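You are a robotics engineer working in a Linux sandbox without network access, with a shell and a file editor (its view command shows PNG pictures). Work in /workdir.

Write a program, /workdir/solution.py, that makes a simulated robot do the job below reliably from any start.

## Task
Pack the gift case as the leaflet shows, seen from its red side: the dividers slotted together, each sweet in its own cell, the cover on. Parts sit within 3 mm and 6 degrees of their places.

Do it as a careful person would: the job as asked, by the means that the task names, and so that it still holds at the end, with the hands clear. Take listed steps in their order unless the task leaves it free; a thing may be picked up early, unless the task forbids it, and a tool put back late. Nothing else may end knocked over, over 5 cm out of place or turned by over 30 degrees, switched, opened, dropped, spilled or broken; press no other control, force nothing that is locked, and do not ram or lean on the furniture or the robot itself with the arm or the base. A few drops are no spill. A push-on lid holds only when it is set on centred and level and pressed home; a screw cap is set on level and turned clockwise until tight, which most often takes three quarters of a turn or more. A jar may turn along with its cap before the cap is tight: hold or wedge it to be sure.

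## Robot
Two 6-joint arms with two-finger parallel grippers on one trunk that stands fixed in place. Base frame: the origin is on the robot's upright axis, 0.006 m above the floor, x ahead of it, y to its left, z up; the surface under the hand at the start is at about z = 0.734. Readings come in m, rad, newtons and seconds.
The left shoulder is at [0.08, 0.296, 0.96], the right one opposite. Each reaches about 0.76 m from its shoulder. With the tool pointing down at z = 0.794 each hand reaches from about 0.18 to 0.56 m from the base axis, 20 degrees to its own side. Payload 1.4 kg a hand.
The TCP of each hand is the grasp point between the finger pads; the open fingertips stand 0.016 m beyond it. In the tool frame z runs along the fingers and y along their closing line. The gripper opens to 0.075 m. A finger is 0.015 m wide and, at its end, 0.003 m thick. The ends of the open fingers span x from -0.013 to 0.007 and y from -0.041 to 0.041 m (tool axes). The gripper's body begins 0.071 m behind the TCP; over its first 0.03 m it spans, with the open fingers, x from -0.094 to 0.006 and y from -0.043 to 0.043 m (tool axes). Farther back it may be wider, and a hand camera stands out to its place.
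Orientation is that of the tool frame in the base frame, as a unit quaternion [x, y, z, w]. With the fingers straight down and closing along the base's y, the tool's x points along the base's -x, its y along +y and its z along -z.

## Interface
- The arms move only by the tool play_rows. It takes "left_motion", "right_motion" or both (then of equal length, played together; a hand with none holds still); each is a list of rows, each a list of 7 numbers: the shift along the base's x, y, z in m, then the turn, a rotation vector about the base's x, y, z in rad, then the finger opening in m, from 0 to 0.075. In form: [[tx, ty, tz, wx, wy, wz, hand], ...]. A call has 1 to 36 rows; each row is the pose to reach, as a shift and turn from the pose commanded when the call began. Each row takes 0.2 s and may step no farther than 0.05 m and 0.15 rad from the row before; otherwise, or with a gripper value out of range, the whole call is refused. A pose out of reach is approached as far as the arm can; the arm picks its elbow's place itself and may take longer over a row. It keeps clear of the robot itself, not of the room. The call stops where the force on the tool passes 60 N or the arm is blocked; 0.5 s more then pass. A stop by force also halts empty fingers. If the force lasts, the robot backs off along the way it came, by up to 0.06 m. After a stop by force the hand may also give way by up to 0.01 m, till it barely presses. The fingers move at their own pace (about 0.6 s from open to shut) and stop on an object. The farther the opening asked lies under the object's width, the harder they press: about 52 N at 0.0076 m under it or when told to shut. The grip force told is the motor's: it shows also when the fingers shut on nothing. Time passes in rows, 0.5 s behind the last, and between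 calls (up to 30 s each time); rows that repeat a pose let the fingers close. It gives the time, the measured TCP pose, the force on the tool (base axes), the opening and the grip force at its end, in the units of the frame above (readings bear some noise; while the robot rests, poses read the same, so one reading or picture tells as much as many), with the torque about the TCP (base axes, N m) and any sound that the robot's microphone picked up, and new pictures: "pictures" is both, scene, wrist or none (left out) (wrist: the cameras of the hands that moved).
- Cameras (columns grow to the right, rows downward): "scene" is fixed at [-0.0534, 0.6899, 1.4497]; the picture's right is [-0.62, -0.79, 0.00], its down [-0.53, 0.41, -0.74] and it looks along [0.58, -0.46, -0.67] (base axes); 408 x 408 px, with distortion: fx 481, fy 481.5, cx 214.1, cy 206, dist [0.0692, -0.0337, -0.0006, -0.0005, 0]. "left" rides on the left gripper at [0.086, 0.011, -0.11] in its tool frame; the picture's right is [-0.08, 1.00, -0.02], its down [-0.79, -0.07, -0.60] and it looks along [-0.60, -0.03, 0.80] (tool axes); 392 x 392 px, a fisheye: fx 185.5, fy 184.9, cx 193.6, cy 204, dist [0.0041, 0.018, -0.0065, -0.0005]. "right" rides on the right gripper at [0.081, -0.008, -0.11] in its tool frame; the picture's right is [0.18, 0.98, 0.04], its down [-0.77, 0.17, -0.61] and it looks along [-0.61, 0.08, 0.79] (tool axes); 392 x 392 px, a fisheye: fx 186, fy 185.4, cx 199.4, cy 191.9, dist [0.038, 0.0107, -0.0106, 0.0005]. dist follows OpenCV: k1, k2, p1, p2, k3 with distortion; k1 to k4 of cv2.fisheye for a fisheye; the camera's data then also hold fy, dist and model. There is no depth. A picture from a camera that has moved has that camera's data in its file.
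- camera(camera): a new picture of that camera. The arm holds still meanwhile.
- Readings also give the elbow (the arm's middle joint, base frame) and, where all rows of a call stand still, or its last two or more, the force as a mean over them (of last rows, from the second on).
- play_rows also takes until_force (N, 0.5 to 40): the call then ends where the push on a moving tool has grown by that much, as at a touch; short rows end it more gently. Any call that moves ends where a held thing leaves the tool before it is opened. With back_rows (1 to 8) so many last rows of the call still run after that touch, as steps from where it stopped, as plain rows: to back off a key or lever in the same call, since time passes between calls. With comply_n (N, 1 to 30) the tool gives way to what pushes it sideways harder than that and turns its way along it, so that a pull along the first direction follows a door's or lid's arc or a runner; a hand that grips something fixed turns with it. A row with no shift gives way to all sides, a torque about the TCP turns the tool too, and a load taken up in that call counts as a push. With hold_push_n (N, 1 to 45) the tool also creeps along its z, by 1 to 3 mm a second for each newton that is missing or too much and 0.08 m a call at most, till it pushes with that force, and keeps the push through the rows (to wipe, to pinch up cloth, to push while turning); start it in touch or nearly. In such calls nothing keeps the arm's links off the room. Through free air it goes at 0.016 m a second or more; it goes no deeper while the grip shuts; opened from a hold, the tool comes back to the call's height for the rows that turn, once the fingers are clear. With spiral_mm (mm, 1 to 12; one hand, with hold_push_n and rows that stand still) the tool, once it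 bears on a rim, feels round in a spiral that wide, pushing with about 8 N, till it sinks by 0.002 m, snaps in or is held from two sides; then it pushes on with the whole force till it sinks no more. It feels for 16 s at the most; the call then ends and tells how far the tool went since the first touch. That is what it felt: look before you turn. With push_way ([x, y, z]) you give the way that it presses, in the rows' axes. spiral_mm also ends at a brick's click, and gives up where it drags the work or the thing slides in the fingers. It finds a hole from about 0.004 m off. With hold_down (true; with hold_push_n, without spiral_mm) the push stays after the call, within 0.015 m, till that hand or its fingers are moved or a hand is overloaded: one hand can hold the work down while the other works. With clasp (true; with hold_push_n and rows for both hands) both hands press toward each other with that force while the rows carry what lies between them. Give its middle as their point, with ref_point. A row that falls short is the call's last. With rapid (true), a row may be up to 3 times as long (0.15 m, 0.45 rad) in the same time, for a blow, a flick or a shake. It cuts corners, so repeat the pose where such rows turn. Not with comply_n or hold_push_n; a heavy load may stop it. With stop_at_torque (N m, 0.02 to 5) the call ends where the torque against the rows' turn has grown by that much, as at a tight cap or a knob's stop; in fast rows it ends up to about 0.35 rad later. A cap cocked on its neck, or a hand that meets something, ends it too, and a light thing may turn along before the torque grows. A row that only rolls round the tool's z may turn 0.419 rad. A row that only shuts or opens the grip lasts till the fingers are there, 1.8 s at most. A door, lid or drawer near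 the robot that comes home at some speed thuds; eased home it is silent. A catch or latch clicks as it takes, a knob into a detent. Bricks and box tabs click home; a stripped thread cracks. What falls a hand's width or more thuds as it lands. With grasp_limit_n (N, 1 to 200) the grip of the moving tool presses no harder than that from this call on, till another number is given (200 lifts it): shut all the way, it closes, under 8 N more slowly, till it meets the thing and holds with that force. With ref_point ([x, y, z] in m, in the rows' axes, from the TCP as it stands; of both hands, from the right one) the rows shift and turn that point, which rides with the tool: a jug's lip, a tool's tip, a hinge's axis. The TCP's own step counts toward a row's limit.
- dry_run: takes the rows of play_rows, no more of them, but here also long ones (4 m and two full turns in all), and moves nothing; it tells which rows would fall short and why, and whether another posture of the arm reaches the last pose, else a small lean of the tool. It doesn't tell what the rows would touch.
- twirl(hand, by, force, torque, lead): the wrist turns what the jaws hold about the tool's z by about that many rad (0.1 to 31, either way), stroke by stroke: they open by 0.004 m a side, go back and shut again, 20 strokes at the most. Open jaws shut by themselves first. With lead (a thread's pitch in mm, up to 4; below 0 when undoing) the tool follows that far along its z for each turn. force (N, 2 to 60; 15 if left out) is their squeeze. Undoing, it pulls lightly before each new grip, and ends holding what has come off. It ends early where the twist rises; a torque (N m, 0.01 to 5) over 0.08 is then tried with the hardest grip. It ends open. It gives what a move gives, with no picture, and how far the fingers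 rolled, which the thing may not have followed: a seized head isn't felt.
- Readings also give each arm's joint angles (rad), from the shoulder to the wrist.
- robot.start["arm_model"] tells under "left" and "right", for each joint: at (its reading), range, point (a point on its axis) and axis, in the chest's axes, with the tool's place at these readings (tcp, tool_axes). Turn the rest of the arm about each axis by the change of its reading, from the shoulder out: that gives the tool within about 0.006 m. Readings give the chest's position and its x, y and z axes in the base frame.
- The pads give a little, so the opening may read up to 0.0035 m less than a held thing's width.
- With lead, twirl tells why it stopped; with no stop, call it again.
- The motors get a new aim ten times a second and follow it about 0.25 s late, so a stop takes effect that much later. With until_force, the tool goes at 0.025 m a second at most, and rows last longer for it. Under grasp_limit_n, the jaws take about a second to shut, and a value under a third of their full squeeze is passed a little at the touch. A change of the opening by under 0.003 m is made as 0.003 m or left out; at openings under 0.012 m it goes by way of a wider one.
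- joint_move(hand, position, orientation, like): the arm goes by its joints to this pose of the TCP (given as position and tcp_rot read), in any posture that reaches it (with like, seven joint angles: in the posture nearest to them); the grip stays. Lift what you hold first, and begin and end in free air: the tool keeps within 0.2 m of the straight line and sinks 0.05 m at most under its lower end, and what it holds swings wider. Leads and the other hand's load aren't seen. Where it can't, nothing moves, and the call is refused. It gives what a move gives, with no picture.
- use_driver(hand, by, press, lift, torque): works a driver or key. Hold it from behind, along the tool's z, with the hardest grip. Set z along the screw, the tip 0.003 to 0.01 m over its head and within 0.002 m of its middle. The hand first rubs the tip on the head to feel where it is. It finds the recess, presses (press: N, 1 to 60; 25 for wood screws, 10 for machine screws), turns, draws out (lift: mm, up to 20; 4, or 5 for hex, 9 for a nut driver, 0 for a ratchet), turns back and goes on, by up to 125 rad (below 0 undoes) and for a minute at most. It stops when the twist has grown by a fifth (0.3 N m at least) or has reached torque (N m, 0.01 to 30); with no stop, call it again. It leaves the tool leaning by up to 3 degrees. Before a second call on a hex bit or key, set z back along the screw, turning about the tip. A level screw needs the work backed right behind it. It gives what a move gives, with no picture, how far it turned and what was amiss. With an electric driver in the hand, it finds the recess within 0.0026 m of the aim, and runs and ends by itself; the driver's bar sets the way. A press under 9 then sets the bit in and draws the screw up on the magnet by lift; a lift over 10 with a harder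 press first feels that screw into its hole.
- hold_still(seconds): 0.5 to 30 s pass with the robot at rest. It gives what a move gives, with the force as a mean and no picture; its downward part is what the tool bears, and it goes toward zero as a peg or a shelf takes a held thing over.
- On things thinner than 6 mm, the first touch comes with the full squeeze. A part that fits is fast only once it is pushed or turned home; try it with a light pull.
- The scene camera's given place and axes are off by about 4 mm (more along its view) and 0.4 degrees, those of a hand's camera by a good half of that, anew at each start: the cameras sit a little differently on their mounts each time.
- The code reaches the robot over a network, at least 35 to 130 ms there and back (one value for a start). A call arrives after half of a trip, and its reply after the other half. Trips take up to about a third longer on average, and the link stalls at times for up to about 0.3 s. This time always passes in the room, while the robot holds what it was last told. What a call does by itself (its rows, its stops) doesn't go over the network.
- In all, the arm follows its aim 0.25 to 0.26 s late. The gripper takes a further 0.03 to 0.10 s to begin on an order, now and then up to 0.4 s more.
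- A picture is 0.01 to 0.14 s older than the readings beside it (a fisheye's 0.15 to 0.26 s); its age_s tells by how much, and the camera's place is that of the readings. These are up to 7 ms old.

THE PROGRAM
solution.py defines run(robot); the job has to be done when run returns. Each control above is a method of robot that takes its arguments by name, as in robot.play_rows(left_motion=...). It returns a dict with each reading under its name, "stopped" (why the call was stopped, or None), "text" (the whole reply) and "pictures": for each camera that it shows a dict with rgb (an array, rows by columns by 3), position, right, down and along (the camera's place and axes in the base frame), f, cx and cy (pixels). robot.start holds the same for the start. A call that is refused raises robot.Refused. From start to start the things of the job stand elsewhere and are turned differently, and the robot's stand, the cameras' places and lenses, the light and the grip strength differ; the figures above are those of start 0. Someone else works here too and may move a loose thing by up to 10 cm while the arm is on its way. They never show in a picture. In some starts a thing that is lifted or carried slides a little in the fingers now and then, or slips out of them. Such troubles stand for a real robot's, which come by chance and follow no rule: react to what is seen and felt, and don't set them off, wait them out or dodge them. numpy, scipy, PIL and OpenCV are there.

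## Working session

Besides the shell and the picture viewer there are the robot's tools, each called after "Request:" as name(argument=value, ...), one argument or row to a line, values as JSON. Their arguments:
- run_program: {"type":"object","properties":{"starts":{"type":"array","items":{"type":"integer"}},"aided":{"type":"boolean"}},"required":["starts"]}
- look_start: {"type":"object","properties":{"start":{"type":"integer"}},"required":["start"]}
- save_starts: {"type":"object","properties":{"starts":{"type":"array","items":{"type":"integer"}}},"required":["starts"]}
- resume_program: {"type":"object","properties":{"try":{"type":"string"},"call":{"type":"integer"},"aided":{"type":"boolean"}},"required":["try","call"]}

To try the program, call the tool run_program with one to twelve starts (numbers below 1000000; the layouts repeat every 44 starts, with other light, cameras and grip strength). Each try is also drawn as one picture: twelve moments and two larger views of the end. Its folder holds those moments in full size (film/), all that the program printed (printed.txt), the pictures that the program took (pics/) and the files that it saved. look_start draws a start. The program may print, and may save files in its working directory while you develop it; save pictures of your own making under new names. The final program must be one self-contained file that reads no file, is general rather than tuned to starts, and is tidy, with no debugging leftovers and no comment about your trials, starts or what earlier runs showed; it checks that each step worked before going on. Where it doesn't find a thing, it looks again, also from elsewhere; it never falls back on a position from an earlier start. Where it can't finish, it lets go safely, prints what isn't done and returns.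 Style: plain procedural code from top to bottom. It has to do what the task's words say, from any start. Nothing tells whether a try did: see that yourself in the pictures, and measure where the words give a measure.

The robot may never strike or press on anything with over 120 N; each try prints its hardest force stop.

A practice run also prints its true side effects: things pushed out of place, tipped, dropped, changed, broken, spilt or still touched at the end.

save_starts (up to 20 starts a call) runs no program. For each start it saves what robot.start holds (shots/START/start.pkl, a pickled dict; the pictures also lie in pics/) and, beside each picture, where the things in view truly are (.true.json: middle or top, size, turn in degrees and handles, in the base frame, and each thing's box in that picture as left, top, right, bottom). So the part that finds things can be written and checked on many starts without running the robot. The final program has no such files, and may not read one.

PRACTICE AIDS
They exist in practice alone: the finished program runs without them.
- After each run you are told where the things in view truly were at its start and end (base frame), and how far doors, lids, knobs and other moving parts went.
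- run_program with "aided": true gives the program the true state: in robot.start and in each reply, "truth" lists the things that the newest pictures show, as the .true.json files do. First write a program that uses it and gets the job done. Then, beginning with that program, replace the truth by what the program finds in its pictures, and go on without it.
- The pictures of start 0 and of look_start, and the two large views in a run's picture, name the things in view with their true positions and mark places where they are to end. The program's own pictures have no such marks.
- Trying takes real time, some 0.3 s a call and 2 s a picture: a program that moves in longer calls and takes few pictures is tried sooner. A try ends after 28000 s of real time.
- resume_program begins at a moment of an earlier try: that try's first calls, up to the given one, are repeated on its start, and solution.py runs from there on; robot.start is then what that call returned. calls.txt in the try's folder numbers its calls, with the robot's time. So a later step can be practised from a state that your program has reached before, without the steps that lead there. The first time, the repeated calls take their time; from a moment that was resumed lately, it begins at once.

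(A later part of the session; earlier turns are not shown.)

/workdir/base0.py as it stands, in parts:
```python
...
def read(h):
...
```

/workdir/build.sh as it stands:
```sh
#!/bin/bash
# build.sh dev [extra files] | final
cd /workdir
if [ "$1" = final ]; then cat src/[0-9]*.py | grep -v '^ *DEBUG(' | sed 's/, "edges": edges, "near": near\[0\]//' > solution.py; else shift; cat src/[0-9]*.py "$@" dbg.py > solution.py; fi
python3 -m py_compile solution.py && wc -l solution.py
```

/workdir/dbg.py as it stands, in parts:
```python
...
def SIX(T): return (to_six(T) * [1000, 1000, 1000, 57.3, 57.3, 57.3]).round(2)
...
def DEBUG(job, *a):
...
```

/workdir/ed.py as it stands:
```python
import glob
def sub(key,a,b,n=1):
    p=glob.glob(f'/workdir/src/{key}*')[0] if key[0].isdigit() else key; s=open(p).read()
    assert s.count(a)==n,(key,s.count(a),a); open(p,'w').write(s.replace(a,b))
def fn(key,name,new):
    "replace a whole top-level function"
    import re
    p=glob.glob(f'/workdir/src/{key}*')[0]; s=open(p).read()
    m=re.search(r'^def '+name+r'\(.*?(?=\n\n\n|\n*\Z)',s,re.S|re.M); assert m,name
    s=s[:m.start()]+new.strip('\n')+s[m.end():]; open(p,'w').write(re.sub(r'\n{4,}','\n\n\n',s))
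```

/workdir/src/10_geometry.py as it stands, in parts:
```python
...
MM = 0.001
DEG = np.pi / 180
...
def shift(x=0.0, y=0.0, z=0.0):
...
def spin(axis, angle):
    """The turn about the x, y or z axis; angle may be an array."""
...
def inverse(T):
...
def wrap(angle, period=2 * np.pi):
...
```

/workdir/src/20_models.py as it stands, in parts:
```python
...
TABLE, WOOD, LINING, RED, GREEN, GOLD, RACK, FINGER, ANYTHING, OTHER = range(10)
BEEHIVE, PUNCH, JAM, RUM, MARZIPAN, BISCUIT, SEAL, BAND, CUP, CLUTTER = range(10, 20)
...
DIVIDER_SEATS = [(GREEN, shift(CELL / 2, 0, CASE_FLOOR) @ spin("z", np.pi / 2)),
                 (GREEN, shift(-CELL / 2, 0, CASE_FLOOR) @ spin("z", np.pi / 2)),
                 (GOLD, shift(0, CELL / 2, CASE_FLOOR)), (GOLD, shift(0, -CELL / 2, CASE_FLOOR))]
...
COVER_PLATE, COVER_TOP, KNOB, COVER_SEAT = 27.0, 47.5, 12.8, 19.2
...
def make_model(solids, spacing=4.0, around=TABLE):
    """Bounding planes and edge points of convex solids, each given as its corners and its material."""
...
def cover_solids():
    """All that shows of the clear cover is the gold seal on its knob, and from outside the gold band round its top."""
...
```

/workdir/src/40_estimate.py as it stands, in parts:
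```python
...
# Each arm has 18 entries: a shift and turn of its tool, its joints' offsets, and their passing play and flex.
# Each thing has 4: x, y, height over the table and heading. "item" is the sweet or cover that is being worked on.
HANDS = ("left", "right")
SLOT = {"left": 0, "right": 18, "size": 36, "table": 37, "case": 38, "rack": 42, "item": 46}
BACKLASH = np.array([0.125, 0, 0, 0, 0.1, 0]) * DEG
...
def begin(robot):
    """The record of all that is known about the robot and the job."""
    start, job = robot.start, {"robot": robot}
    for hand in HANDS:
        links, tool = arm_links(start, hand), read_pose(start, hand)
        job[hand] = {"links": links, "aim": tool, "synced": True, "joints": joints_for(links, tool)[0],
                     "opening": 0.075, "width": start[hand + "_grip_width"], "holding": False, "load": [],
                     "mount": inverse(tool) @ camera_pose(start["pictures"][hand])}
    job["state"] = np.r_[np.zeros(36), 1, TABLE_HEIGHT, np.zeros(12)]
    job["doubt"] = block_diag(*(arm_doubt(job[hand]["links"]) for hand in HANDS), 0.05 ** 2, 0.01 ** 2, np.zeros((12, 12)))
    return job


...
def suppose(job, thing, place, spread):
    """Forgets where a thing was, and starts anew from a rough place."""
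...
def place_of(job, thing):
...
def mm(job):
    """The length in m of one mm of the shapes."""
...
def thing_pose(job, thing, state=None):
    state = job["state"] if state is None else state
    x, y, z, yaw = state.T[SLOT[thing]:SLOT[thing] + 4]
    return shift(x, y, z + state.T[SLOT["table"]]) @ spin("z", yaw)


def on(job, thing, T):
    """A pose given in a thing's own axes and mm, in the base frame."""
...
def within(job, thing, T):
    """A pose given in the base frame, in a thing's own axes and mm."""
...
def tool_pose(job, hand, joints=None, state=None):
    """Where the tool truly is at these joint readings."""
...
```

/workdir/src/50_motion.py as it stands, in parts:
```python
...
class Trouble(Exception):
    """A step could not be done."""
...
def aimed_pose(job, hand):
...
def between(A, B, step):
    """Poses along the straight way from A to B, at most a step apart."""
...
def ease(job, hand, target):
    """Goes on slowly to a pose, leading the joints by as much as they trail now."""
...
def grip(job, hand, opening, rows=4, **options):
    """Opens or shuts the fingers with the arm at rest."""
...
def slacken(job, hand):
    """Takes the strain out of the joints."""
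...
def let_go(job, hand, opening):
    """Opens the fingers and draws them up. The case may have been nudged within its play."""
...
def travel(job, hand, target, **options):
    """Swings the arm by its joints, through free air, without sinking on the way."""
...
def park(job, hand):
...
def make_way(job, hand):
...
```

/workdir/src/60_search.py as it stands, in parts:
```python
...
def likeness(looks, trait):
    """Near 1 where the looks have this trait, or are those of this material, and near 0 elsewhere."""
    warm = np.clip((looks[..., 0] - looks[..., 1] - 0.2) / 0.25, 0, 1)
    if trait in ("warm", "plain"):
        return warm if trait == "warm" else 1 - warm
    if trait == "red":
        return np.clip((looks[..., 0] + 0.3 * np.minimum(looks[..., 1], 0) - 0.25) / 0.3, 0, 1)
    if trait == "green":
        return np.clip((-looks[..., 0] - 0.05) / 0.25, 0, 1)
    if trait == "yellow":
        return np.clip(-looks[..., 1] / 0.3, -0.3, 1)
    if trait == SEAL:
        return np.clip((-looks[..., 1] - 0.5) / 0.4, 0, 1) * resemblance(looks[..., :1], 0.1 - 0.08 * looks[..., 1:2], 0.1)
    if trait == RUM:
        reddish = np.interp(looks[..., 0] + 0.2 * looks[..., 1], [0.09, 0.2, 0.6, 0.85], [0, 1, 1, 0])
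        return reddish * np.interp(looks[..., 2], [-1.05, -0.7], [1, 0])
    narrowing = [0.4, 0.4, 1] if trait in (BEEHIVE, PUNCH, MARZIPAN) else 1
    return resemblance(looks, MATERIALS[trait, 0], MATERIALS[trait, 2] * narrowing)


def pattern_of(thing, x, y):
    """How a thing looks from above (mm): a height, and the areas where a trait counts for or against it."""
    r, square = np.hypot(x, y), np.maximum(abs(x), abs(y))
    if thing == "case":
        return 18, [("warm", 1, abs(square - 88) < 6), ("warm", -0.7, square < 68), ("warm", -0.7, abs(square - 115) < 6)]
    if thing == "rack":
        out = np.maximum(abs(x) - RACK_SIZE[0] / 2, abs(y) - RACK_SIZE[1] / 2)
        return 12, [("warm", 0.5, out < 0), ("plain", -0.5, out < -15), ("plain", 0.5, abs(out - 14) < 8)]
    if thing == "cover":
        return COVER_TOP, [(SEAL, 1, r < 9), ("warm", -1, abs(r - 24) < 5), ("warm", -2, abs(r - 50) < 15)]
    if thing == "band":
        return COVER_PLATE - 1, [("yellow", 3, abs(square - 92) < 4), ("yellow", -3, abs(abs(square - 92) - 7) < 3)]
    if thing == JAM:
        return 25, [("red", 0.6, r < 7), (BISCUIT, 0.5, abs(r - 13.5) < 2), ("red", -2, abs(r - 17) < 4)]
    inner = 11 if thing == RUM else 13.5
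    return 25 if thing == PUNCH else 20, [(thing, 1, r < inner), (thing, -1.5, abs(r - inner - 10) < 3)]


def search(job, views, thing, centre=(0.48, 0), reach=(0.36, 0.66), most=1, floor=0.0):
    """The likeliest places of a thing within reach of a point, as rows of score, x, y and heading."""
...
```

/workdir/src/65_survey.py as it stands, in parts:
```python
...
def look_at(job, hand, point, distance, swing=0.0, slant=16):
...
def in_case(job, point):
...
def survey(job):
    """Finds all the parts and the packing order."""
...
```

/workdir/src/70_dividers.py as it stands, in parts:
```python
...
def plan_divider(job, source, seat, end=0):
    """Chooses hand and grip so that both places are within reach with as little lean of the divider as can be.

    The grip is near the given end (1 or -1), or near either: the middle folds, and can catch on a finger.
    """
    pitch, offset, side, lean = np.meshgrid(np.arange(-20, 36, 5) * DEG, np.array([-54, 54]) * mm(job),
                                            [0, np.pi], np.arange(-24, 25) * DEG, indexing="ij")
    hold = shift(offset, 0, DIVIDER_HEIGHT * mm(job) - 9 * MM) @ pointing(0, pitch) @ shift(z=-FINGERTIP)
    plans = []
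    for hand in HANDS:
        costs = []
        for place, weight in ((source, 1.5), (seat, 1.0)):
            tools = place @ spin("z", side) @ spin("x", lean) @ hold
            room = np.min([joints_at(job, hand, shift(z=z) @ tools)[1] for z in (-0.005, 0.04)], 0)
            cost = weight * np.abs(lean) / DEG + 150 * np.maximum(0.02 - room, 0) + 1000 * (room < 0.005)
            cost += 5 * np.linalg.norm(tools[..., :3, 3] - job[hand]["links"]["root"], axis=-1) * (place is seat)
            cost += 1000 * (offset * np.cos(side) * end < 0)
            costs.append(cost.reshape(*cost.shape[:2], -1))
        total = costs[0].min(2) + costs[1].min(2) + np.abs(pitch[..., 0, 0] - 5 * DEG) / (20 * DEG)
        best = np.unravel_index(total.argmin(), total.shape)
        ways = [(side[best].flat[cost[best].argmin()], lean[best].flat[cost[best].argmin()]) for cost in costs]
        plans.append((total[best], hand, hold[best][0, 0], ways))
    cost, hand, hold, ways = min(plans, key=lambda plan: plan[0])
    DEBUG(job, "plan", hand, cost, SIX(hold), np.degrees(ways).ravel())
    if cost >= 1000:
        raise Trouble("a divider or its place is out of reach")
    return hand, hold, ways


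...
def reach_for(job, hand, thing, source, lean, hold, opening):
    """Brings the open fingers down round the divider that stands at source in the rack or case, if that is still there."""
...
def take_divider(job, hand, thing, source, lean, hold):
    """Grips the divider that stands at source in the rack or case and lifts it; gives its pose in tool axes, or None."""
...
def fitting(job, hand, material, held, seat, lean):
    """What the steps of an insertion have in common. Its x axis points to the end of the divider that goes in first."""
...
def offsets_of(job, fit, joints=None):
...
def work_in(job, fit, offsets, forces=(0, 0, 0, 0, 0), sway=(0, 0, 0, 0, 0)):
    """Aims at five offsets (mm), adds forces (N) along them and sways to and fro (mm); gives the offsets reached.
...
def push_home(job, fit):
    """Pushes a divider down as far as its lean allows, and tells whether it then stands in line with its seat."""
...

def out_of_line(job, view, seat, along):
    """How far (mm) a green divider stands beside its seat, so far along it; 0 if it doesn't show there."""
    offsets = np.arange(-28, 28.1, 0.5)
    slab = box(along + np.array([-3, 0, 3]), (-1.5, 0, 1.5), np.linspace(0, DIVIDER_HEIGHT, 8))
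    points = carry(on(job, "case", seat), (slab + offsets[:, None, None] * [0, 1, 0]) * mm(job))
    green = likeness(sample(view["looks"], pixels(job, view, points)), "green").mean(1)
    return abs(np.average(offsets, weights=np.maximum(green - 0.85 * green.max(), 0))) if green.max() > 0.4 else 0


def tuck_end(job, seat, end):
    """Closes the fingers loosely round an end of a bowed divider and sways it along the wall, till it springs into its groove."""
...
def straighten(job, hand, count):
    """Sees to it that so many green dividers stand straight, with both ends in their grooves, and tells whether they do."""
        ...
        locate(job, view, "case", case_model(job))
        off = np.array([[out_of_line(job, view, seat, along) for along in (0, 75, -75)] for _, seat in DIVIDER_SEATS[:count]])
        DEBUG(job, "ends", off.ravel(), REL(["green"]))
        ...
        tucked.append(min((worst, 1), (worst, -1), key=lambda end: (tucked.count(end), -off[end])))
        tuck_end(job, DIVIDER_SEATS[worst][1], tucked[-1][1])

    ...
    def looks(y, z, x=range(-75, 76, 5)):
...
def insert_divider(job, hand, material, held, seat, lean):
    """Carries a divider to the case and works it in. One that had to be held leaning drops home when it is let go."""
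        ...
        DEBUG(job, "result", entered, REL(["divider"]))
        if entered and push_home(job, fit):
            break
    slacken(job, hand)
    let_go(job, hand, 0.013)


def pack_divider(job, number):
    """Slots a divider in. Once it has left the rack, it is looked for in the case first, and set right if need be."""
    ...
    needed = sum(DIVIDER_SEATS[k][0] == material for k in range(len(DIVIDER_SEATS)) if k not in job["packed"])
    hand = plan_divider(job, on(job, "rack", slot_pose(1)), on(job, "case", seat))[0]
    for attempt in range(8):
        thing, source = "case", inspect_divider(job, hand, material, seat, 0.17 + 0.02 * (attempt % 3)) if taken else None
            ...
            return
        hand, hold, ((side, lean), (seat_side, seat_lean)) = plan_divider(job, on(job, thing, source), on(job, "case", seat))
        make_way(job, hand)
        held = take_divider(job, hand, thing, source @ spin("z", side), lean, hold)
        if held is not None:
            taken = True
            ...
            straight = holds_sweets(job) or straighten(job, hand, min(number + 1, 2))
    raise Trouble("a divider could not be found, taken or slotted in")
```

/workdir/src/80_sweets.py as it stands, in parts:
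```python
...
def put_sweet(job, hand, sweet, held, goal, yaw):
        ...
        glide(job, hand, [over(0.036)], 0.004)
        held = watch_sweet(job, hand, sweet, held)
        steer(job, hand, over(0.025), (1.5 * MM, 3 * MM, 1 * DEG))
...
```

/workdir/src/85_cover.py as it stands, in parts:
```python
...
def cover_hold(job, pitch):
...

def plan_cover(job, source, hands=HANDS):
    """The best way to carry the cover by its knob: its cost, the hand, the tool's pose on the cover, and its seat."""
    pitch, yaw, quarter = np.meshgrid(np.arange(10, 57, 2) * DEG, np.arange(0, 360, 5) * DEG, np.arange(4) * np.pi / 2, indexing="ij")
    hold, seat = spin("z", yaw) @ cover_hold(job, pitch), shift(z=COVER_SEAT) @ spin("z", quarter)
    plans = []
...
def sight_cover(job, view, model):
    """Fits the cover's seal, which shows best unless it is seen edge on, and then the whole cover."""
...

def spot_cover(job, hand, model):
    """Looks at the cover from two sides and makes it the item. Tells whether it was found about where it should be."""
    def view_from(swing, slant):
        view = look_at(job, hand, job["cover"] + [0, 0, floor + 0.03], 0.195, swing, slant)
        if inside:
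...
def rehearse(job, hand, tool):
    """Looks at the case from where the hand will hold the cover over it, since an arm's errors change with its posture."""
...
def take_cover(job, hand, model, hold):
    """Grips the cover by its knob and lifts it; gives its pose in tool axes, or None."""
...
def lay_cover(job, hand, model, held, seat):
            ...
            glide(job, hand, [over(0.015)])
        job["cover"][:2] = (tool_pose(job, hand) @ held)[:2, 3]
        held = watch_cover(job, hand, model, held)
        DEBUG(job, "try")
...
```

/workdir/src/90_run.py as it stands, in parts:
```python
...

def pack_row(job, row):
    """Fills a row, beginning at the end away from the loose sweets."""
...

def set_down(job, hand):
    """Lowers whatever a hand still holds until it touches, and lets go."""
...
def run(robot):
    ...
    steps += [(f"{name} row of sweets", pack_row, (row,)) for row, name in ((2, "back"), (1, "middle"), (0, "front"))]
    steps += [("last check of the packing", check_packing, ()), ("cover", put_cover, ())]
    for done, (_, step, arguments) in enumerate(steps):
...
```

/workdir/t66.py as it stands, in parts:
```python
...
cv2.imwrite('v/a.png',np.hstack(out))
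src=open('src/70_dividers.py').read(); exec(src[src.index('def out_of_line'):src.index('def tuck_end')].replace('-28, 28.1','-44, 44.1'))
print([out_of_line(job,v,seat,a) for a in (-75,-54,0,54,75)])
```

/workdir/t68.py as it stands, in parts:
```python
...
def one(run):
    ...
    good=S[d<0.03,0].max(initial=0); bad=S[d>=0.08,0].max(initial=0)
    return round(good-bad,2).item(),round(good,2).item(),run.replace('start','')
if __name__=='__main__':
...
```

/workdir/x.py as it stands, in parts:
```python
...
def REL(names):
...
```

```bash
cd /workdir && cat > e.py <<'E'
from ed import *
sub('60','''    warm = np.clip((looks[..., 0] - looks[..., 1] - 0.2) / 0.25, 0, 1)
    if trait in ("warm", "plain"):
        return warm if trait == "warm" else 1 - warm
''','''    if trait == "warm":
        return np.clip((looks[..., 0] - looks[..., 1] - 0.2) / 0.25, 0, 1)
    if trait in ("tinted", "plain"):
        return np.interp(looks[..., 0] - looks[..., 1], [0.15, 0.35], [trait == "plain", trait == "tinted"])
''')
sub('60','''[("warm", 0.5, out < 0), ("plain", -0.5, out < -15), ("plain", 0.5, abs(out - 14) < 8)]''','''[("tinted", 0.5, out < 0), ("plain", -0.5, out < -15), ("plain", 0.5, abs(out - 14) < 8), ("warm", -0.7, abs(out - 14) < 8)]''')
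E
PYTHONPATH=. python3 e.py; sed -i "s/run.replace('start','')$/run.replace('start',''),S[d>=0.08][0,1:3].round(2).tolist()/" t68.py; python3 t68.py rack; sed -i 's/R\[:6\]/R[:12]/' t68.py; python3 t68.py cover
```

```text
55 median [0.42 0.9 ] min good 0.75 [(0.27, 0.82, '058_132', [0.32, -0.65]), (0.29, 0.8, '042_40', [0.66, 0.62]), (0.32, 0.76, '055_17', [0.78, -0.24]), (0.32, 0.8, '046_10', [0.35, -0.66]), (0.32, 0.89, '058_141', [0.65, 0.6]), (0.33, 0.92, '055_16', [0.73, -0.65])]
55 median [0.7  0.83] min good 0.44 [(-0.2, 0.51, '058_132', [0.3, 0.39]), (-0.18, 0.55, '056_35', [0.35, 0.3]), (-0.04, 0.7, '048_28', [0.48, 0.29]), (0.16, 0.9, '046_5', [0.4, 0.38]), (0.2, 0.89, '058_152', [0.54, 0.28]), (0.22, 0.66, '042_0', [0.3, 0.39]), (0.23, 0.9, '048_15', [0.41, 0.31]), (0.28, 0.45, '057_77', [0.44, 0.43]), (0.3, 0.58, '058_134', [0.46, 0.35]), (0.33, 0.87, '058_143', [0.47, 0.42]), (0.44, 0.44, '057_29', [0.38, -0.35]), (0.44, 0.86, '042_37', [0.51, 0.34])]
```

```bash
cd /workdir && for d in runs/05[5-8]_* runs/061_*; do grep -h "\] cover " $d/dbg.txt 2>/dev/null | awk '{printf "%.2f ", $3}'; echo -n "| "; done; echo; grep -n "suppose(\|place_of(\|SLOT\[" src/*.py | grep -v "^src/40" | cut -c1-170
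```

```text
1.00 0.86 | 1.00 0.73 | 1.00 0.83 | 1.00 1.00 1.00 1.00 1.00 1.00 1.00 0.84 | 0.98 0.59 | 0.98 0.63 | 0.99 0.81 0.74 | 0.00 1.00 0.99 0.99 0.99 | 0.96 0.86 | 0.94 0.72 | | 1.00 0.59 | 1.00 1.00 1.00 1.00 1.00 1.00 1.00 1.00 1.00 1.00 1.00 1.00 1.00 | 0.99 0.99 0.98 0.99 0.98 0.99 0.98 0.98 0.98 0.98 0.98 0.76 | 0.00 1.00 0.54 | | 0.91 0.78 | 0.95 0.83 | 1.00 0.83 | 0.93 0.73 | 1.00 0.76 | 1.00 0.84 | 1.00 0.78 | 0.94 0.81 | 0.00 1.00 0.66 | 1.00 0.73 | 0.89 0.88 0.89 0.88 0.89 0.88 0.88 0.89 0.87 0.89 0.89 | 0.99 0.83 | 0.99 0.74 | 0.99 0.99 0.99 0.99 0.98 0.99 0.99 0.99 0.98 0.99 0.99 0.99 0.99 | 1.00 0.71 | 1.00 0.80 | 0.68 0.86 0.80 | 1.00 0.78 | 0.86 0.79 | 0.99 0.61 | 1.00 0.88 | | 1.00 0.86 | 
src/50_motion.py:126:    k = SLOT["case"] + np.arange(4)
src/60_search.py:54:    points = np.stack([x, y, np.full(x.shape, job["state"][SLOT["table"]] + floor + height * mm(job))], -1)
src/65_survey.py:69:            suppose(job, thing, [x, y, 0, yaw], [0.012, 0.012, 0, 4 * DEG])
src/65_survey.py:77:    place = place_of(job, "case")
src/65_survey.py:98:    job["state"][SLOT["case"] + 3] += redness.argmax() * np.pi / 2
src/65_survey.py:158:    table = job["state"][SLOT["table"]]
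src/65_survey.py:164:    suppose(job, "rack", [x, y, 0, yaw], [0.012, 0.012, 0, 4 * DEG])
src/80_sweets.py:51:    pitch, yaw = np.meshgrid(np.arange(0, 49, 4) * DEG, np.arange(-120, 121, 7.5) * DEG + place_of(job, "case")[3], indexing="ij")
src/80_sweets.py:88:    suppose(job, "item", [*sweet["point"][:2], floor * mm(job), 0], [4 * MM, 4 * MM, doubt, 0])
src/85_cover.py:51:    place = [*job["cover"][:2], floor, place_of(job, "case")[3]] if inside else [x, y, floor, yaw]
src/85_cover.py:52:    suppose(job, "item", place, [5 * MM, 5 * MM, 4 * MM * inside, 2 * DEG])
src/85_cover.py:79:    ease(job, hand, grasp(0.068 - place_of(job, "item")[2]))
src/85_cover.py:134:        off = place_of(job, "item") - place_of(job, "case") - [0, 0, COVER_SEAT * mm(job), 0]
src/90_run.py:22:        drop = tool_pose(job, hand)[2, 3] - job["state"][SLOT["table"]] - 0.025
```

```bash
cd /workdir && cat > e.py <<'E'
from ed import *
# six entries a thing
sub('40','''# Each thing has 4: x, y, height over the table and heading. "item" is''','''# Each thing has 6: x, y, height over the table, heading and two tilts. "item" is''')
sub('40','"case": 38, "rack": 42, "item": 46}','"case": 38, "rack": 44, "item": 50}')
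sub('40','TABLE_HEIGHT, np.zeros(12)]','TABLE_HEIGHT, np.zeros(18)]')
sub('40','np.zeros((12, 12))','np.zeros((18, 18))')
fn('40','suppose','''def suppose(job, thing, place, spread, tilt=0.0):
    """Forgets where a thing was, and starts anew from a rough place."""
    k = SLOT[thing] + np.arange(6)
    job["state"][k] = [*place, 0, 0]
    job["doubt"][k] = job["doubt"][:, k] = 0
    job["doubt"][k, k] = np.square([*spread, tilt, tilt])
''')
sub('40','''    x, y, z, yaw = state.T[SLOT[thing]:SLOT[thing] + 4]
    return shift(x, y, z + state.T[SLOT["table"]]) @ spin("z", yaw)''','''    x, y, z, yaw, pitch, roll = state.T[SLOT[thing]:SLOT[thing] + 6]
    return shift(x, y, z + state.T[SLOT["table"]]) @ spin("z", yaw) @ spin("y", pitch) @ spin("x", roll)''')
# seal pattern
sub('60','''    if thing == "band":
        return COVER_PLATE''','''    if thing == "seal":
        return COVER_TOP, [(SEAL, 1, r < 9), (SEAL, -1, abs(r - 24) < 5)]
    if thing == "band":
        return COVER_PLATE''')
sub('60','''        return 12, [("tinted", 0.5, out < 0), ("plain", -0.5, out < -15), ("plain", 0.5, abs(out - 14) < 8), ("warm", -0.7, abs(out - 14) < 8)]''','''        ring = abs(out - 14) < 8
        return 12, [("tinted", 0.5, out < 0), ("plain", -0.5, out < -15), ("plain", 0.5, ring), ("warm", -0.7, ring)]''')
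# dividers
sub('70','''def out_of_line(job, view, seat, along):''','''def draw_back(job, fit):
    """Sways a green divider with a light pull, since the push may have bowed it and left its trailing end short of the groove."""
    level = offsets_of(job, fit)[3:].mean() / MM
    work_in(job, dict(fit, play=np.inf), [0, 0, 0, level, level], [-0.8, 0, 0, -0.5, -0.5], [0, 2, 2, 0, 0])


def out_of_line(job, view, seat, along):''')
sub('70','np.arange(-28, 28.1, 0.5)','np.arange(-42, 42.1, 0.5)')
sub('70','return abs(np.average(offsets, weights=np.maximum(green - 0.85 * green.max(), 0))) if','return np.average(offsets, weights=np.maximum(green - 0.85 * green.max(), 0)) if')
fn('70','tuck_end','''def tuck_end(job, seat, end, aside):
    """Closes the fingers loosely round an end of a bowed divider and sways it along the wall, till it springs into its groove."""
    cost, hand, hold, (_, (side, lean)) = plan_divider(job, on(job, "case", seat), on(job, "case", seat), end)
    make_way(job, hand)
    if cost < 1000 and reach_for(job, hand, "case", seat @ shift(y=np.clip(aside, -20, 20)) @ spin("z", side), lean, hold, 0.045):
        grip(job, hand, (4.5 + 10 * abs(lean)) * MM, 8, grasp_limit_n=200)
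        fit = fitting(job, hand, GREEN, inverse(hold), seat @ spin("z", side), lean)
        work_in(job, fit, [0, 0, 0, 0, 0])
        work_in(job, dict(fit, play=np.inf), [0, 0, 0, 0, 0], sway=[0, 2.3, 2.3, 0, 0])
        let_go(job, hand, 0.02)
''')
sub('70','off = np.array([[out_of_line(','off = np.abs([[out_of_line(')
sub('70','''        tuck_end(job, DIVIDER_SEATS[worst][1], tucked[-1][1])''','''        seat, end = DIVIDER_SEATS[worst][1], tucked[-1][1]
        tuck_end(job, seat, end, out_of_line(job, view, seat, 54 * end))''')
sub('70','''    cost, hand, hold, ways = min(plans, key=lambda plan: plan[0])
    DEBUG(job, "plan", hand, cost, SIX(hold), np.degrees(ways).ravel())
    if cost >= 1000:
        raise Trouble("a divider or its place is out of reach")
    return hand, hold, ways
''','''    DEBUG(job, "plan", *(lambda p: (p[1], p[0], SIX(p[2]), np.degrees(p[3]).ravel()))(min(plans, key=lambda plan: plan[0])))
    return min(plans, key=lambda plan: plan[0])
''')
sub('70','''"""Chooses hand and grip so that both places are within reach with as little lean of the divider as can be.
''','''"""The way to carry a divider with the least lean: its cost, the hand, the grip, and the side and lean at both places.
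''')
sub('70','''        if entered and push_home(job, fit):
            break
''','''        if entered and push_home(job, fit):
            if material == GREEN:
                draw_back(job, fit)
            break
''')
sub('70','on(job, "case", seat))[0]\n    for attempt','on(job, "case", seat))[1]\n    for attempt')
sub('70','''        hand, hold, ((side, lean), (seat_side, seat_lean)) = plan_divider(job, on(job, thing, source), on(job, "case", seat))
        make_way(job, hand)
        held = take_divider(job, hand, thing, source @ spin("z", side), lean, hold)
''','''        cost, hand, hold, ((side, lean), (seat_side, seat_lean)) = plan_divider(job, on(job, thing, source), on(job, "case", seat))
        make_way(job, hand)
        held = take_divider(job, hand, thing, source @ spin("z", side), lean, hold) if cost < 1000 else None
''')
sub('70','a divider could not be found, taken or slotted in','a divider could not be found, reached or slotted in')
# rows and check move up to the sweets
s=open('src/90_run.py').read(); a=s.index('def pack_row'); b=s.index('def set_down')
open('src/80_sweets.py','a').write(s[a:b]); open('src/90_run.py','w').write(s[:a]+s[b:])
# cover
sub('85','''def plan_cover(job, source, hands=HANDS):
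    """The best way to carry the cover by its knob: its cost, the hand, the tool's pose on the cover, and its seat."""''','''def plan_cover(job, source, hands=HANDS, goal=shift(z=COVER_SEAT)):
    """The best way to carry the cover by its knob: its cost, the hand, the grip, and the goal in the case's axes, turned to suit."""''')
sub('85','cover_hold(job, pitch), shift(z=COVER_SEAT) @ spin("z", quarter)','cover_hold(job, pitch), goal @ spin("z", quarter)')
sub('85','def spot_cover(job, hand, model):','def spot_cover(job, hand, model, distance):')
sub('85','floor + 0.03], 0.195, swing','floor + 0.03], distance, swing')
sub('85','''        job["cover"][:2] = (tool_pose(job, hand) @ held)[:2, 3]
        held = watch''','''        held = watch''')
fn('85','put_cover','''def release_cover(job, hand, held):
    """Lets go, and gives the pose in the case's axes at which the cover left the hand."""
    last = tool_pose(job, hand) @ held
    job["cover"][:2] = last[:2, 3]
    slacken(job, hand)
    let_go(job, hand, 0.045)
    return within(job, "case", last)


def spot_fallen_cover(job, hand, model, last, swing):
    """Makes a cover that has slipped out of the fingers the item. It may lean on the case or the rack."""
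    view = look_at(job, hand, job["cover"] + [0, 0, 0.05], 0.2, swing)
    score, x, y, _ = search(job, [view], "seal", job["cover"], 0.1, floor=0.018)[0]
    heading = place_of(job, "case")[3] + np.arctan2(last[1, 0], last[0, 0])
    suppose(job, "item", [x, y, 0.018, heading], [0.012, 0.012, 0.012, 5 * DEG], 8 * DEG)
    DEBUG(job, "seal", score, x, y, heading / DEG)
    return score > 0.4 and sight_cover(job, view, model)


def lay_back(job, hand, model, last, home):
    """Takes up a fallen cover and lays it back where it was."""
    for swing in (0, 0.7, -0.7) * 2:
        if not spot_fallen_cover(job, hand, model, last, swing):
            continue
        DEBUG(job, "fallen", job["state"][50:] * [1000, 1000, 1000, 57.3, 57.3, 57.3], COVER())
        cost, _, hold, place = plan_cover(job, thing_pose(job, "item"), [hand], home)
        held = take_cover(job, hand, model, hold) if cost < 1000 else None
        DEBUG(job, "taken", cost, job["state"][50:] * [1000, 1000, 1000, 57.3, 57.3, 57.3])
        if held is None:
            continue
        tool = on(job, "case", place) @ inverse(held)
        laid = job[hand]["holding"] and travel(job, hand, shift(z=0.07) @ tool) and ease(job, hand, tool)
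        last = release_cover(job, hand, held)
        if laid:
            return
    raise Trouble("the cover slipped out and could not be taken up again")


def put_cover(job):
    """Seats the cover. If it falls on the way, it is laid back, and the packing that it may have struck is checked again."""
    model, home = make_model(cover_solids(), 4, ANYTHING), within(job, "case", shift(*job["cover"]))
    for tries_left in range(12, -1, -1):
        hand = plan_cover(job, shift(*job["cover"]))[1]
        if not spot_cover(job, hand, model, 0.195 + 0.02 * (tries_left % 3)):
            continue
        off = place_of(job, "item") - place_of(job, "case") - [0, 0, COVER_SEAT * mm(job), 0]
        DEBUG(job, "result", off * [1000, 1000, 1000, 57.3], REL(["cover"]))
        if abs(off[:3]).max() < 2.5 * MM and abs(wrap(off[3], np.pi / 2)) < 2 * DEG:
            return
        cost, _, hold, seat = plan_cover(job, thing_pose(job, "item"), [hand])
        DEBUG(job, "plan", hand, cost, SIX(hold))
        if cost >= 1000 or not tries_left:
            continue
        if not in_case(job, job["cover"]):
            home = within(job, "case", thing_pose(job, "item"))
            rehearse(job, hand, on(job, "case", seat) @ hold)
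        held = take_cover(job, hand, model, hold)
        if held is None:
            continue
        lay_cover(job, hand, model, held, seat)
        slipped = not job[hand]["holding"]
        last = release_cover(job, hand, held)
        if slipped and min(np.linalg.norm((last - place)[:2, 3]) for place in (home, seat)) > 8:
            lay_back(job, hand, model, last, home)
            check_packing(job)
    raise Trouble("the cover could not be found, reached or seated")
''')
E
PYTHONPATH=. python3 e.py
cat >> dbg.py <<'E'
def COVER(): return [(t['centre'],t['yaw'],t['tilt']) for t in DSTATE['truth'].get('clear cover',[])]
E
cat > x3.py <<'E'
_lay = lay_cover
FR = []
def lay_cover(job, hand, model, held, seat):
    if not FR: return _lay(job, hand, model, held, seat)
    f = FR.pop(0); DEBUG(job, "DROP", f)
    sag = (aimed_pose(job, hand) - tool_pose(job, hand))[2, 3]
    P = between(aimed_pose(job, hand), shift(z=0.047 + sag) @ on(job, "case", seat) @ inverse(held), 0.002)
    travel(job, hand, P[int(f * len(P))]); grip(job, hand, 0.035); job[hand]["holding"] = False
    travel(job, hand, shift(z=0.01) @ P[min(int(f * len(P)) + 8, len(P) - 6)])
def run(robot):
    global check_packing
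    job = begin(robot); survey(job)
    try:
        DEBUG(job, "STEP", "green")
        for number in (0, 1): pack_divider(job, number)
        for k in range(8):
            material, seat = DIVIDER_SEATS[k % 2]; job["packed"].discard(k % 2)
            cost, hand, hold, ((side, lean), (ss, sl)) = plan_divider(job, on(job, "case", seat), on(job, "case", seat), (1, -1)[k // 2 % 2])
            make_way(job, hand)
            held = take_divider(job, hand, "case", seat @ spin("z", side), lean, hold)
            insert_divider(job, hand, material, held, seat @ spin("z", ss), sl)
            ok = straighten(job, hand, 2); job["packed"].add(k % 2)
            if not ok: break
        DEBUG(job, "STEP", "cover")
        check_packing = lambda job: 0
        FR.extend(np.array([0.3, 0.55, 0.8]) + np.random.default_rng().uniform(-0.1, 0.1))
        put_cover(job)
    except Trouble as t: print(t)
    for hand in HANDS: set_down(job, hand); park(job, hand)
E
./build.sh dev x3.py; python3 names.py | grep -v "unused local"; tail -25 src/80_sweets.py | head -8; tail -4 src/80_sweets.py | cat -A | tail -3
```

```text
2034 solution.py
UNDEFINED REL in straighten
UNDEFINED REL in inspect_divider
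UNDEFINED REL in insert_divider
UNDEFINED NEAR in pack_sweet
UNDEFINED REL in put_cover
UNDEFINED REL in run
unused: []
        empty_grips += held is None
        if held is not None:
            put_sweet(job, hand, sweet, held, goal - np.clip(0.3 * sum(misses[1:]), -2 * MM, 2 * MM), goal_yaw)
            let_go(job, hand, 35 * mm(job) + 5 * MM)
        elif empty_grips % 3 == 0 and not misses:
            seek_elsewhere(job, sweet)
    raise Trouble("a sweet could not be found, reached or set in its cell")

        pack_sweet(job, cell, 1.7 * MM)$
$
$
```

Request:
run_program(
  starts=[239,233,236,139,41,137],
  aided=true,
)

```text
start 239: the simulator could not run this start; take another

start 233: the simulator could not run this start; take another

start 236: the simulator could not run this start; take another

start 139: the simulator could not run this start; take another

start 41: the simulator could not run this start; take another

start 137: the simulator could not run this start; take another
```

```bash
cd /workdir; df -h /workdir /tmp | cat; du -sh runs cache shots 2>/dev/null; ls -d runs/06[2-9]* 2>/dev/null; free -m | head -2; python3 -c "
import solution; print('loads', solution.run)"
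```

```text
Filesystem      Size  Used Avail Use% Mounted on
/dev/vda        252G  9.8G   72G  12% /
/dev/vda        252G  9.8G   72G  12% /
5.8G	runs
149M	cache
140M	shots
               total        used        free      shared  buff/cache   available
Mem:            3983         382        3081          13         786        3601
loads <function run at 0x7f4885ff7e20>
```

Request:
run_program(
  starts=[283,277],
  aided=true,
)

```text
start 283: the program crashed; ended at 142 s after 58 calls; force stops 0; side effects: sweet long is still touched; picture: runs/063_start283/film.png
truly, at the start (base frame, m): green divider middle [0.343, -0.287, 0.766], turned -119.0 degrees; gold divider middle [0.398, -0.318, 0.766], turned -119.0 degrees; green divider middle [0.371, -0.302, 0.766], turned -119.0 degrees; gold divider middle [0.426, -0.333, 0.766], turned -119.0 degrees; beehive sweet middle [0.542, 0.154, 0.769], turned -74.0 degrees; punch cake middle [0.57, 0.261, 0.767], turned 129.0 degrees; jam biscuit middle [0.419, 0.327, 0.765], turned 53.0 degrees; rum ball middle [0.554, 0.307, 0.768], turned 139.0 degrees; marzipan dome middle [0.475, 0.25, 0.768], turned 39.0 degrees; punch cake middle [0.412, 0.259, 0.767], turned 23.0 degrees; jam biscuit middle [0.443, 0.162, 0.765], turned 113.0 degrees; rum ball middle [0.491, 0.338, 0.768], turned -111.0 degrees; beehive sweet middle [0.492, 0.151, 0.769], turned 38.0 degrees; clear cover middle [0.637, -0.335, 0.774], turned -118.0 degrees; divider rack middle [0.384, -0.31, 0.755], turned -119.0 degrees; gift case middle [0.516, -0.046, 0.763], turned -86.0 degrees
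truly, at the end (base frame, m): green divider middle [0.544, -0.042, 0.778], turned 98.0 degrees; gold divider middle [0.398, -0.318, 0.766], turned -119.0 degrees; green divider middle [0.371, -0.302, 0.766], turned -119.0 degrees; gold divider middle [0.426, -0.333, 0.766], turned -119.0 degrees; beehive sweet middle [0.542, 0.154, 0.769], turned -74.0 degrees; punch cake middle [0.57, 0.261, 0.767], turned 129.0 degrees; jam biscuit middle [0.419, 0.327, 0.765], turned 53.0 degrees; rum ball middle [0.554, 0.307, 0.768], turned 139.0 degrees; marzipan dome middle [0.475, 0.25, 0.768], turned 39.0 degrees; punch cake middle [0.412, 0.259, 0.767], turned 23.0 degrees; jam biscuit middle [0.443, 0.162, 0.765], turned 113.0 degrees; rum ball middle [0.491, 0.338, 0.768], turned -111.0 degrees; beehive sweet middle [0.492, 0.151, 0.769], turned 38.0 degrees; clear cover middle [0.637, -0.335, 0.774], turned -118.0 degrees; gift case middle [0.516, -0.045, 0.763], turned -86.0 degrees; divider rack middle [0.384, -0.31, 0.755], turned -119.0 degrees
Traceback (most recent call last):
  File "solution.py", line 2030, in run
    try: _run(Spy(robot))
         ~~~~^^^^^^^^^^^^
  File "solution.py", line 1983, in run
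    for number in (0, 1): pack_divider(job, number)
                          ~~~~~~~~~~~~^^^^^^^^^^^^^
  File "solution.py", line 1491, in pack_divider
    insert_divider(job, hand, material, held, seat @ spin("z", seat_side), seat_lean)
    ~~~~~~~~~~~~~~^^^^^^^^^^^^^^^^^^^^^^^^^^^^^^^^^^^^^^^^^^^^^^^^^^^^^^^^^^^^^^^^^^^
  File "solution.py", line 1456, in insert_divider
    DEBUG(job, "result", entered, REL(["divider"]))
                                  ^^^
NameError: name 'REL' is not defined. Did you mean: 'RED'?

start 277: the program crashed; ended at 144 s after 56 calls; force stops 0; side effects: sweet long is still touched; picture: runs/063_start277/film.png
truly, at the start (base frame, m): green divider middle [0.348, -0.204, 0.753], turned -81.0 degrees; gold divider middle [0.411, -0.195, 0.753], turned -81.0 degrees; green divider middle [0.38, -0.2, 0.753], turned -81.0 degrees; gold divider middle [0.442, -0.19, 0.753], turned -81.0 degrees; beehive sweet middle [0.359, 0.371, 0.756], turned -24.0 degrees; punch cake middle [0.506, 0.266, 0.754], turned -22.0 degrees; jam biscuit middle [0.352, 0.425, 0.752], turned 172.0 degrees; rum ball middle [0.504, 0.371, 0.755], turned -128.0 degrees; marzipan dome middle [0.485, 0.429, 0.755], turned -153.0 degrees; punch cake middle [0.433, 0.264, 0.754], turned 72.0 degrees; jam biscuit middle [0.365, 0.281, 0.752], turned 166.0 degrees; rum ball middle [0.439, 0.407, 0.755], turned 94.0 degrees; beehive sweet middle [0.427, 0.336, 0.756], turned -115.0 degrees; clear cover middle [0.61, -0.142, 0.761], turned -79.0 degrees; divider rack middle [0.395, -0.197, 0.742], turned -81.0 degrees; sweets tray middle [0.43, 0.355, 0.74], turned -93.0 degrees
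truly, at the end (base frame, m): green divider middle [0.537, 0.074, 0.768], turned -82.0 degrees; gold divider middle [0.41, -0.195, 0.753], turned -81.0 degrees; green divider middle [0.379, -0.2, 0.753], turned -81.0 degrees; gold divider middle [0.442, -0.19, 0.753], turned -81.0 degrees; beehive sweet middle [0.359, 0.371, 0.756], turned -24.0 degrees; punch cake middle [0.506, 0.266, 0.754], turned -22.0 degrees; jam biscuit middle [0.352, 0.425, 0.752], turned 172.0 degrees; rum ball middle [0.504, 0.371, 0.755], turned -128.0 degrees; marzipan dome middle [0.485, 0.429, 0.755], turned -153.0 degrees; punch cake middle [0.433, 0.264, 0.754], turned 72.0 degrees; jam biscuit middle [0.365, 0.281, 0.752], turned 166.0 degrees; rum ball middle [0.439, 0.407, 0.755], turned 94.0 degrees; beehive sweet middle [0.427, 0.336, 0.756], turned -115.0 degrees; clear cover middle [0.61, -0.142, 0.761], turned -79.0 degrees; gift case middle [0.504, 0.073, 0.75], turned -87.0 degrees; sweets tray middle [0.43, 0.355, 0.74], turned -93.0 degrees
Traceback (most recent call last):
  File "solution.py", line 2030, in run
    try: _run(Spy(robot))
         ~~~~^^^^^^^^^^^^
  File "solution.py", line 1983, in run
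    for number in (0, 1): pack_divider(job, number)
                          ~~~~~~~~~~~~^^^^^^^^^^^^^
  File "solution.py", line 1491, in pack_divider
    insert_divider(job, hand, material, held, seat @ spin("z", seat_side), seat_lean)
    ~~~~~~~~~~~~~~^^^^^^^^^^^^^^^^^^^^^^^^^^^^^^^^^^^^^^^^^^^^^^^^^^^^^^^^^^^^^^^^^^^
  File "solution.py", line 1456, in insert_divider
    DEBUG(job, "result", entered, REL(["divider"]))
                                  ^^^
NameError: name 'REL' is not defined. Did you mean: 'RED'?
```

```bash
cd /workdir && cat build.sh && cat x.py && cat x3.py && ./build.sh dev x.py x3.py && python3 -c "import ast;ast.parse(open('solution.py').read())" && wc -l solution.py
```

```text
#!/bin/bash
# build.sh dev [extra files] | final
cd /workdir
if [ "$1" = final ]; then cat src/[0-9]*.py | grep -v '^ *DEBUG(' | sed 's/, "edges": edges, "near": near\[0\]//' > solution.py; else shift; cat src/[0-9]*.py "$@" dbg.py > solution.py; fi
python3 -m py_compile solution.py && wc -l solution.py
def TRUE(n,k=0): return DSTATE['truth'][n][k]
def INCASE(t):
    c=TRUE('gift case'); W=shift(*c['centre'][:2],c['foot_top_z'][0])@spin('z',(c['yaw']+90)*DEG); return carry(inverse(W),t['centre'])/(c['size'][0]/184)
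def REL(names):
    if 'gift case' not in DSTATE['truth']: return []
    return [(t['name'][:5],(INCASE(t).round(1) if names==[''] else INCASE(t).round().astype(int)).tolist(),t['tilt']) for n in DSTATE['truth'] for t in DSTATE['truth'][n] if any(x in n for x in names) and abs(INCASE(t)).max()<100]
def NEAR(p):
    if 'gift case' not in DSTATE['truth']: return ''
    t=min([t for n in DSTATE['truth'] for t in DSTATE['truth'][n] if n[:3] in ('bee','pun','jam','rum','mar')],key=lambda t:np.linalg.norm(t['centre']-p)); return (t['name'][:5],INCASE(t).round(1).tolist(),t['tilt'])
_lay = lay_cover
FR = []
def lay_cover(job, hand, model, held, seat):
    if not FR: return _lay(job, hand, model, held, seat)
    f = FR.pop(0); DEBUG(job, "DROP", f)
    sag = (aimed_pose(job, hand) - tool_pose(job, hand))[2, 3]
    P = between(aimed_pose(job, hand), shift(z=0.047 + sag) @ on(job, "case", seat) @ inverse(held), 0.002)
    travel(job, hand, P[int(f * len(P))]); grip(job, hand, 0.035); job[hand]["holding"] = False
    travel(job, hand, shift(z=0.01) @ P[min(int(f * len(P)) + 8, len(P) - 6)])
def run(robot):
    global check_packing
    job = begin(robot); survey(job)
    try:
        DEBUG(job, "STEP", "green")
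        for number in (0, 1): pack_divider(job, number)
        for k in range(8):
            material, seat = DIVIDER_SEATS[k % 2]; job["packed"].discard(k % 2)
            cost, hand, hold, ((side, lean), (ss, sl)) = plan_divider(job, on(job, "case", seat), on(job, "case", seat), (1, -1)[k // 2 % 2])
            make_way(job, hand)
            held = take_divider(job, hand, "case", seat @ spin("z", side), lean, hold)
            insert_divider(job, hand, material, held, seat @ spin("z", ss), sl)
            ok = straighten(job, hand, 2); job["packed"].add(k % 2)
            if not ok: break
        DEBUG(job, "STEP", "cover")
        check_packing = lambda job: 0
        FR.extend(np.array([0.3, 0.55, 0.8]) + np.random.default_rng().uniform(-0.1, 0.1))
        put_cover(job)
    except Trouble as t: print(t)
    for hand in HANDS: set_down(job, hand); park(job, hand)
2043 solution.py
2043 solution.py
```

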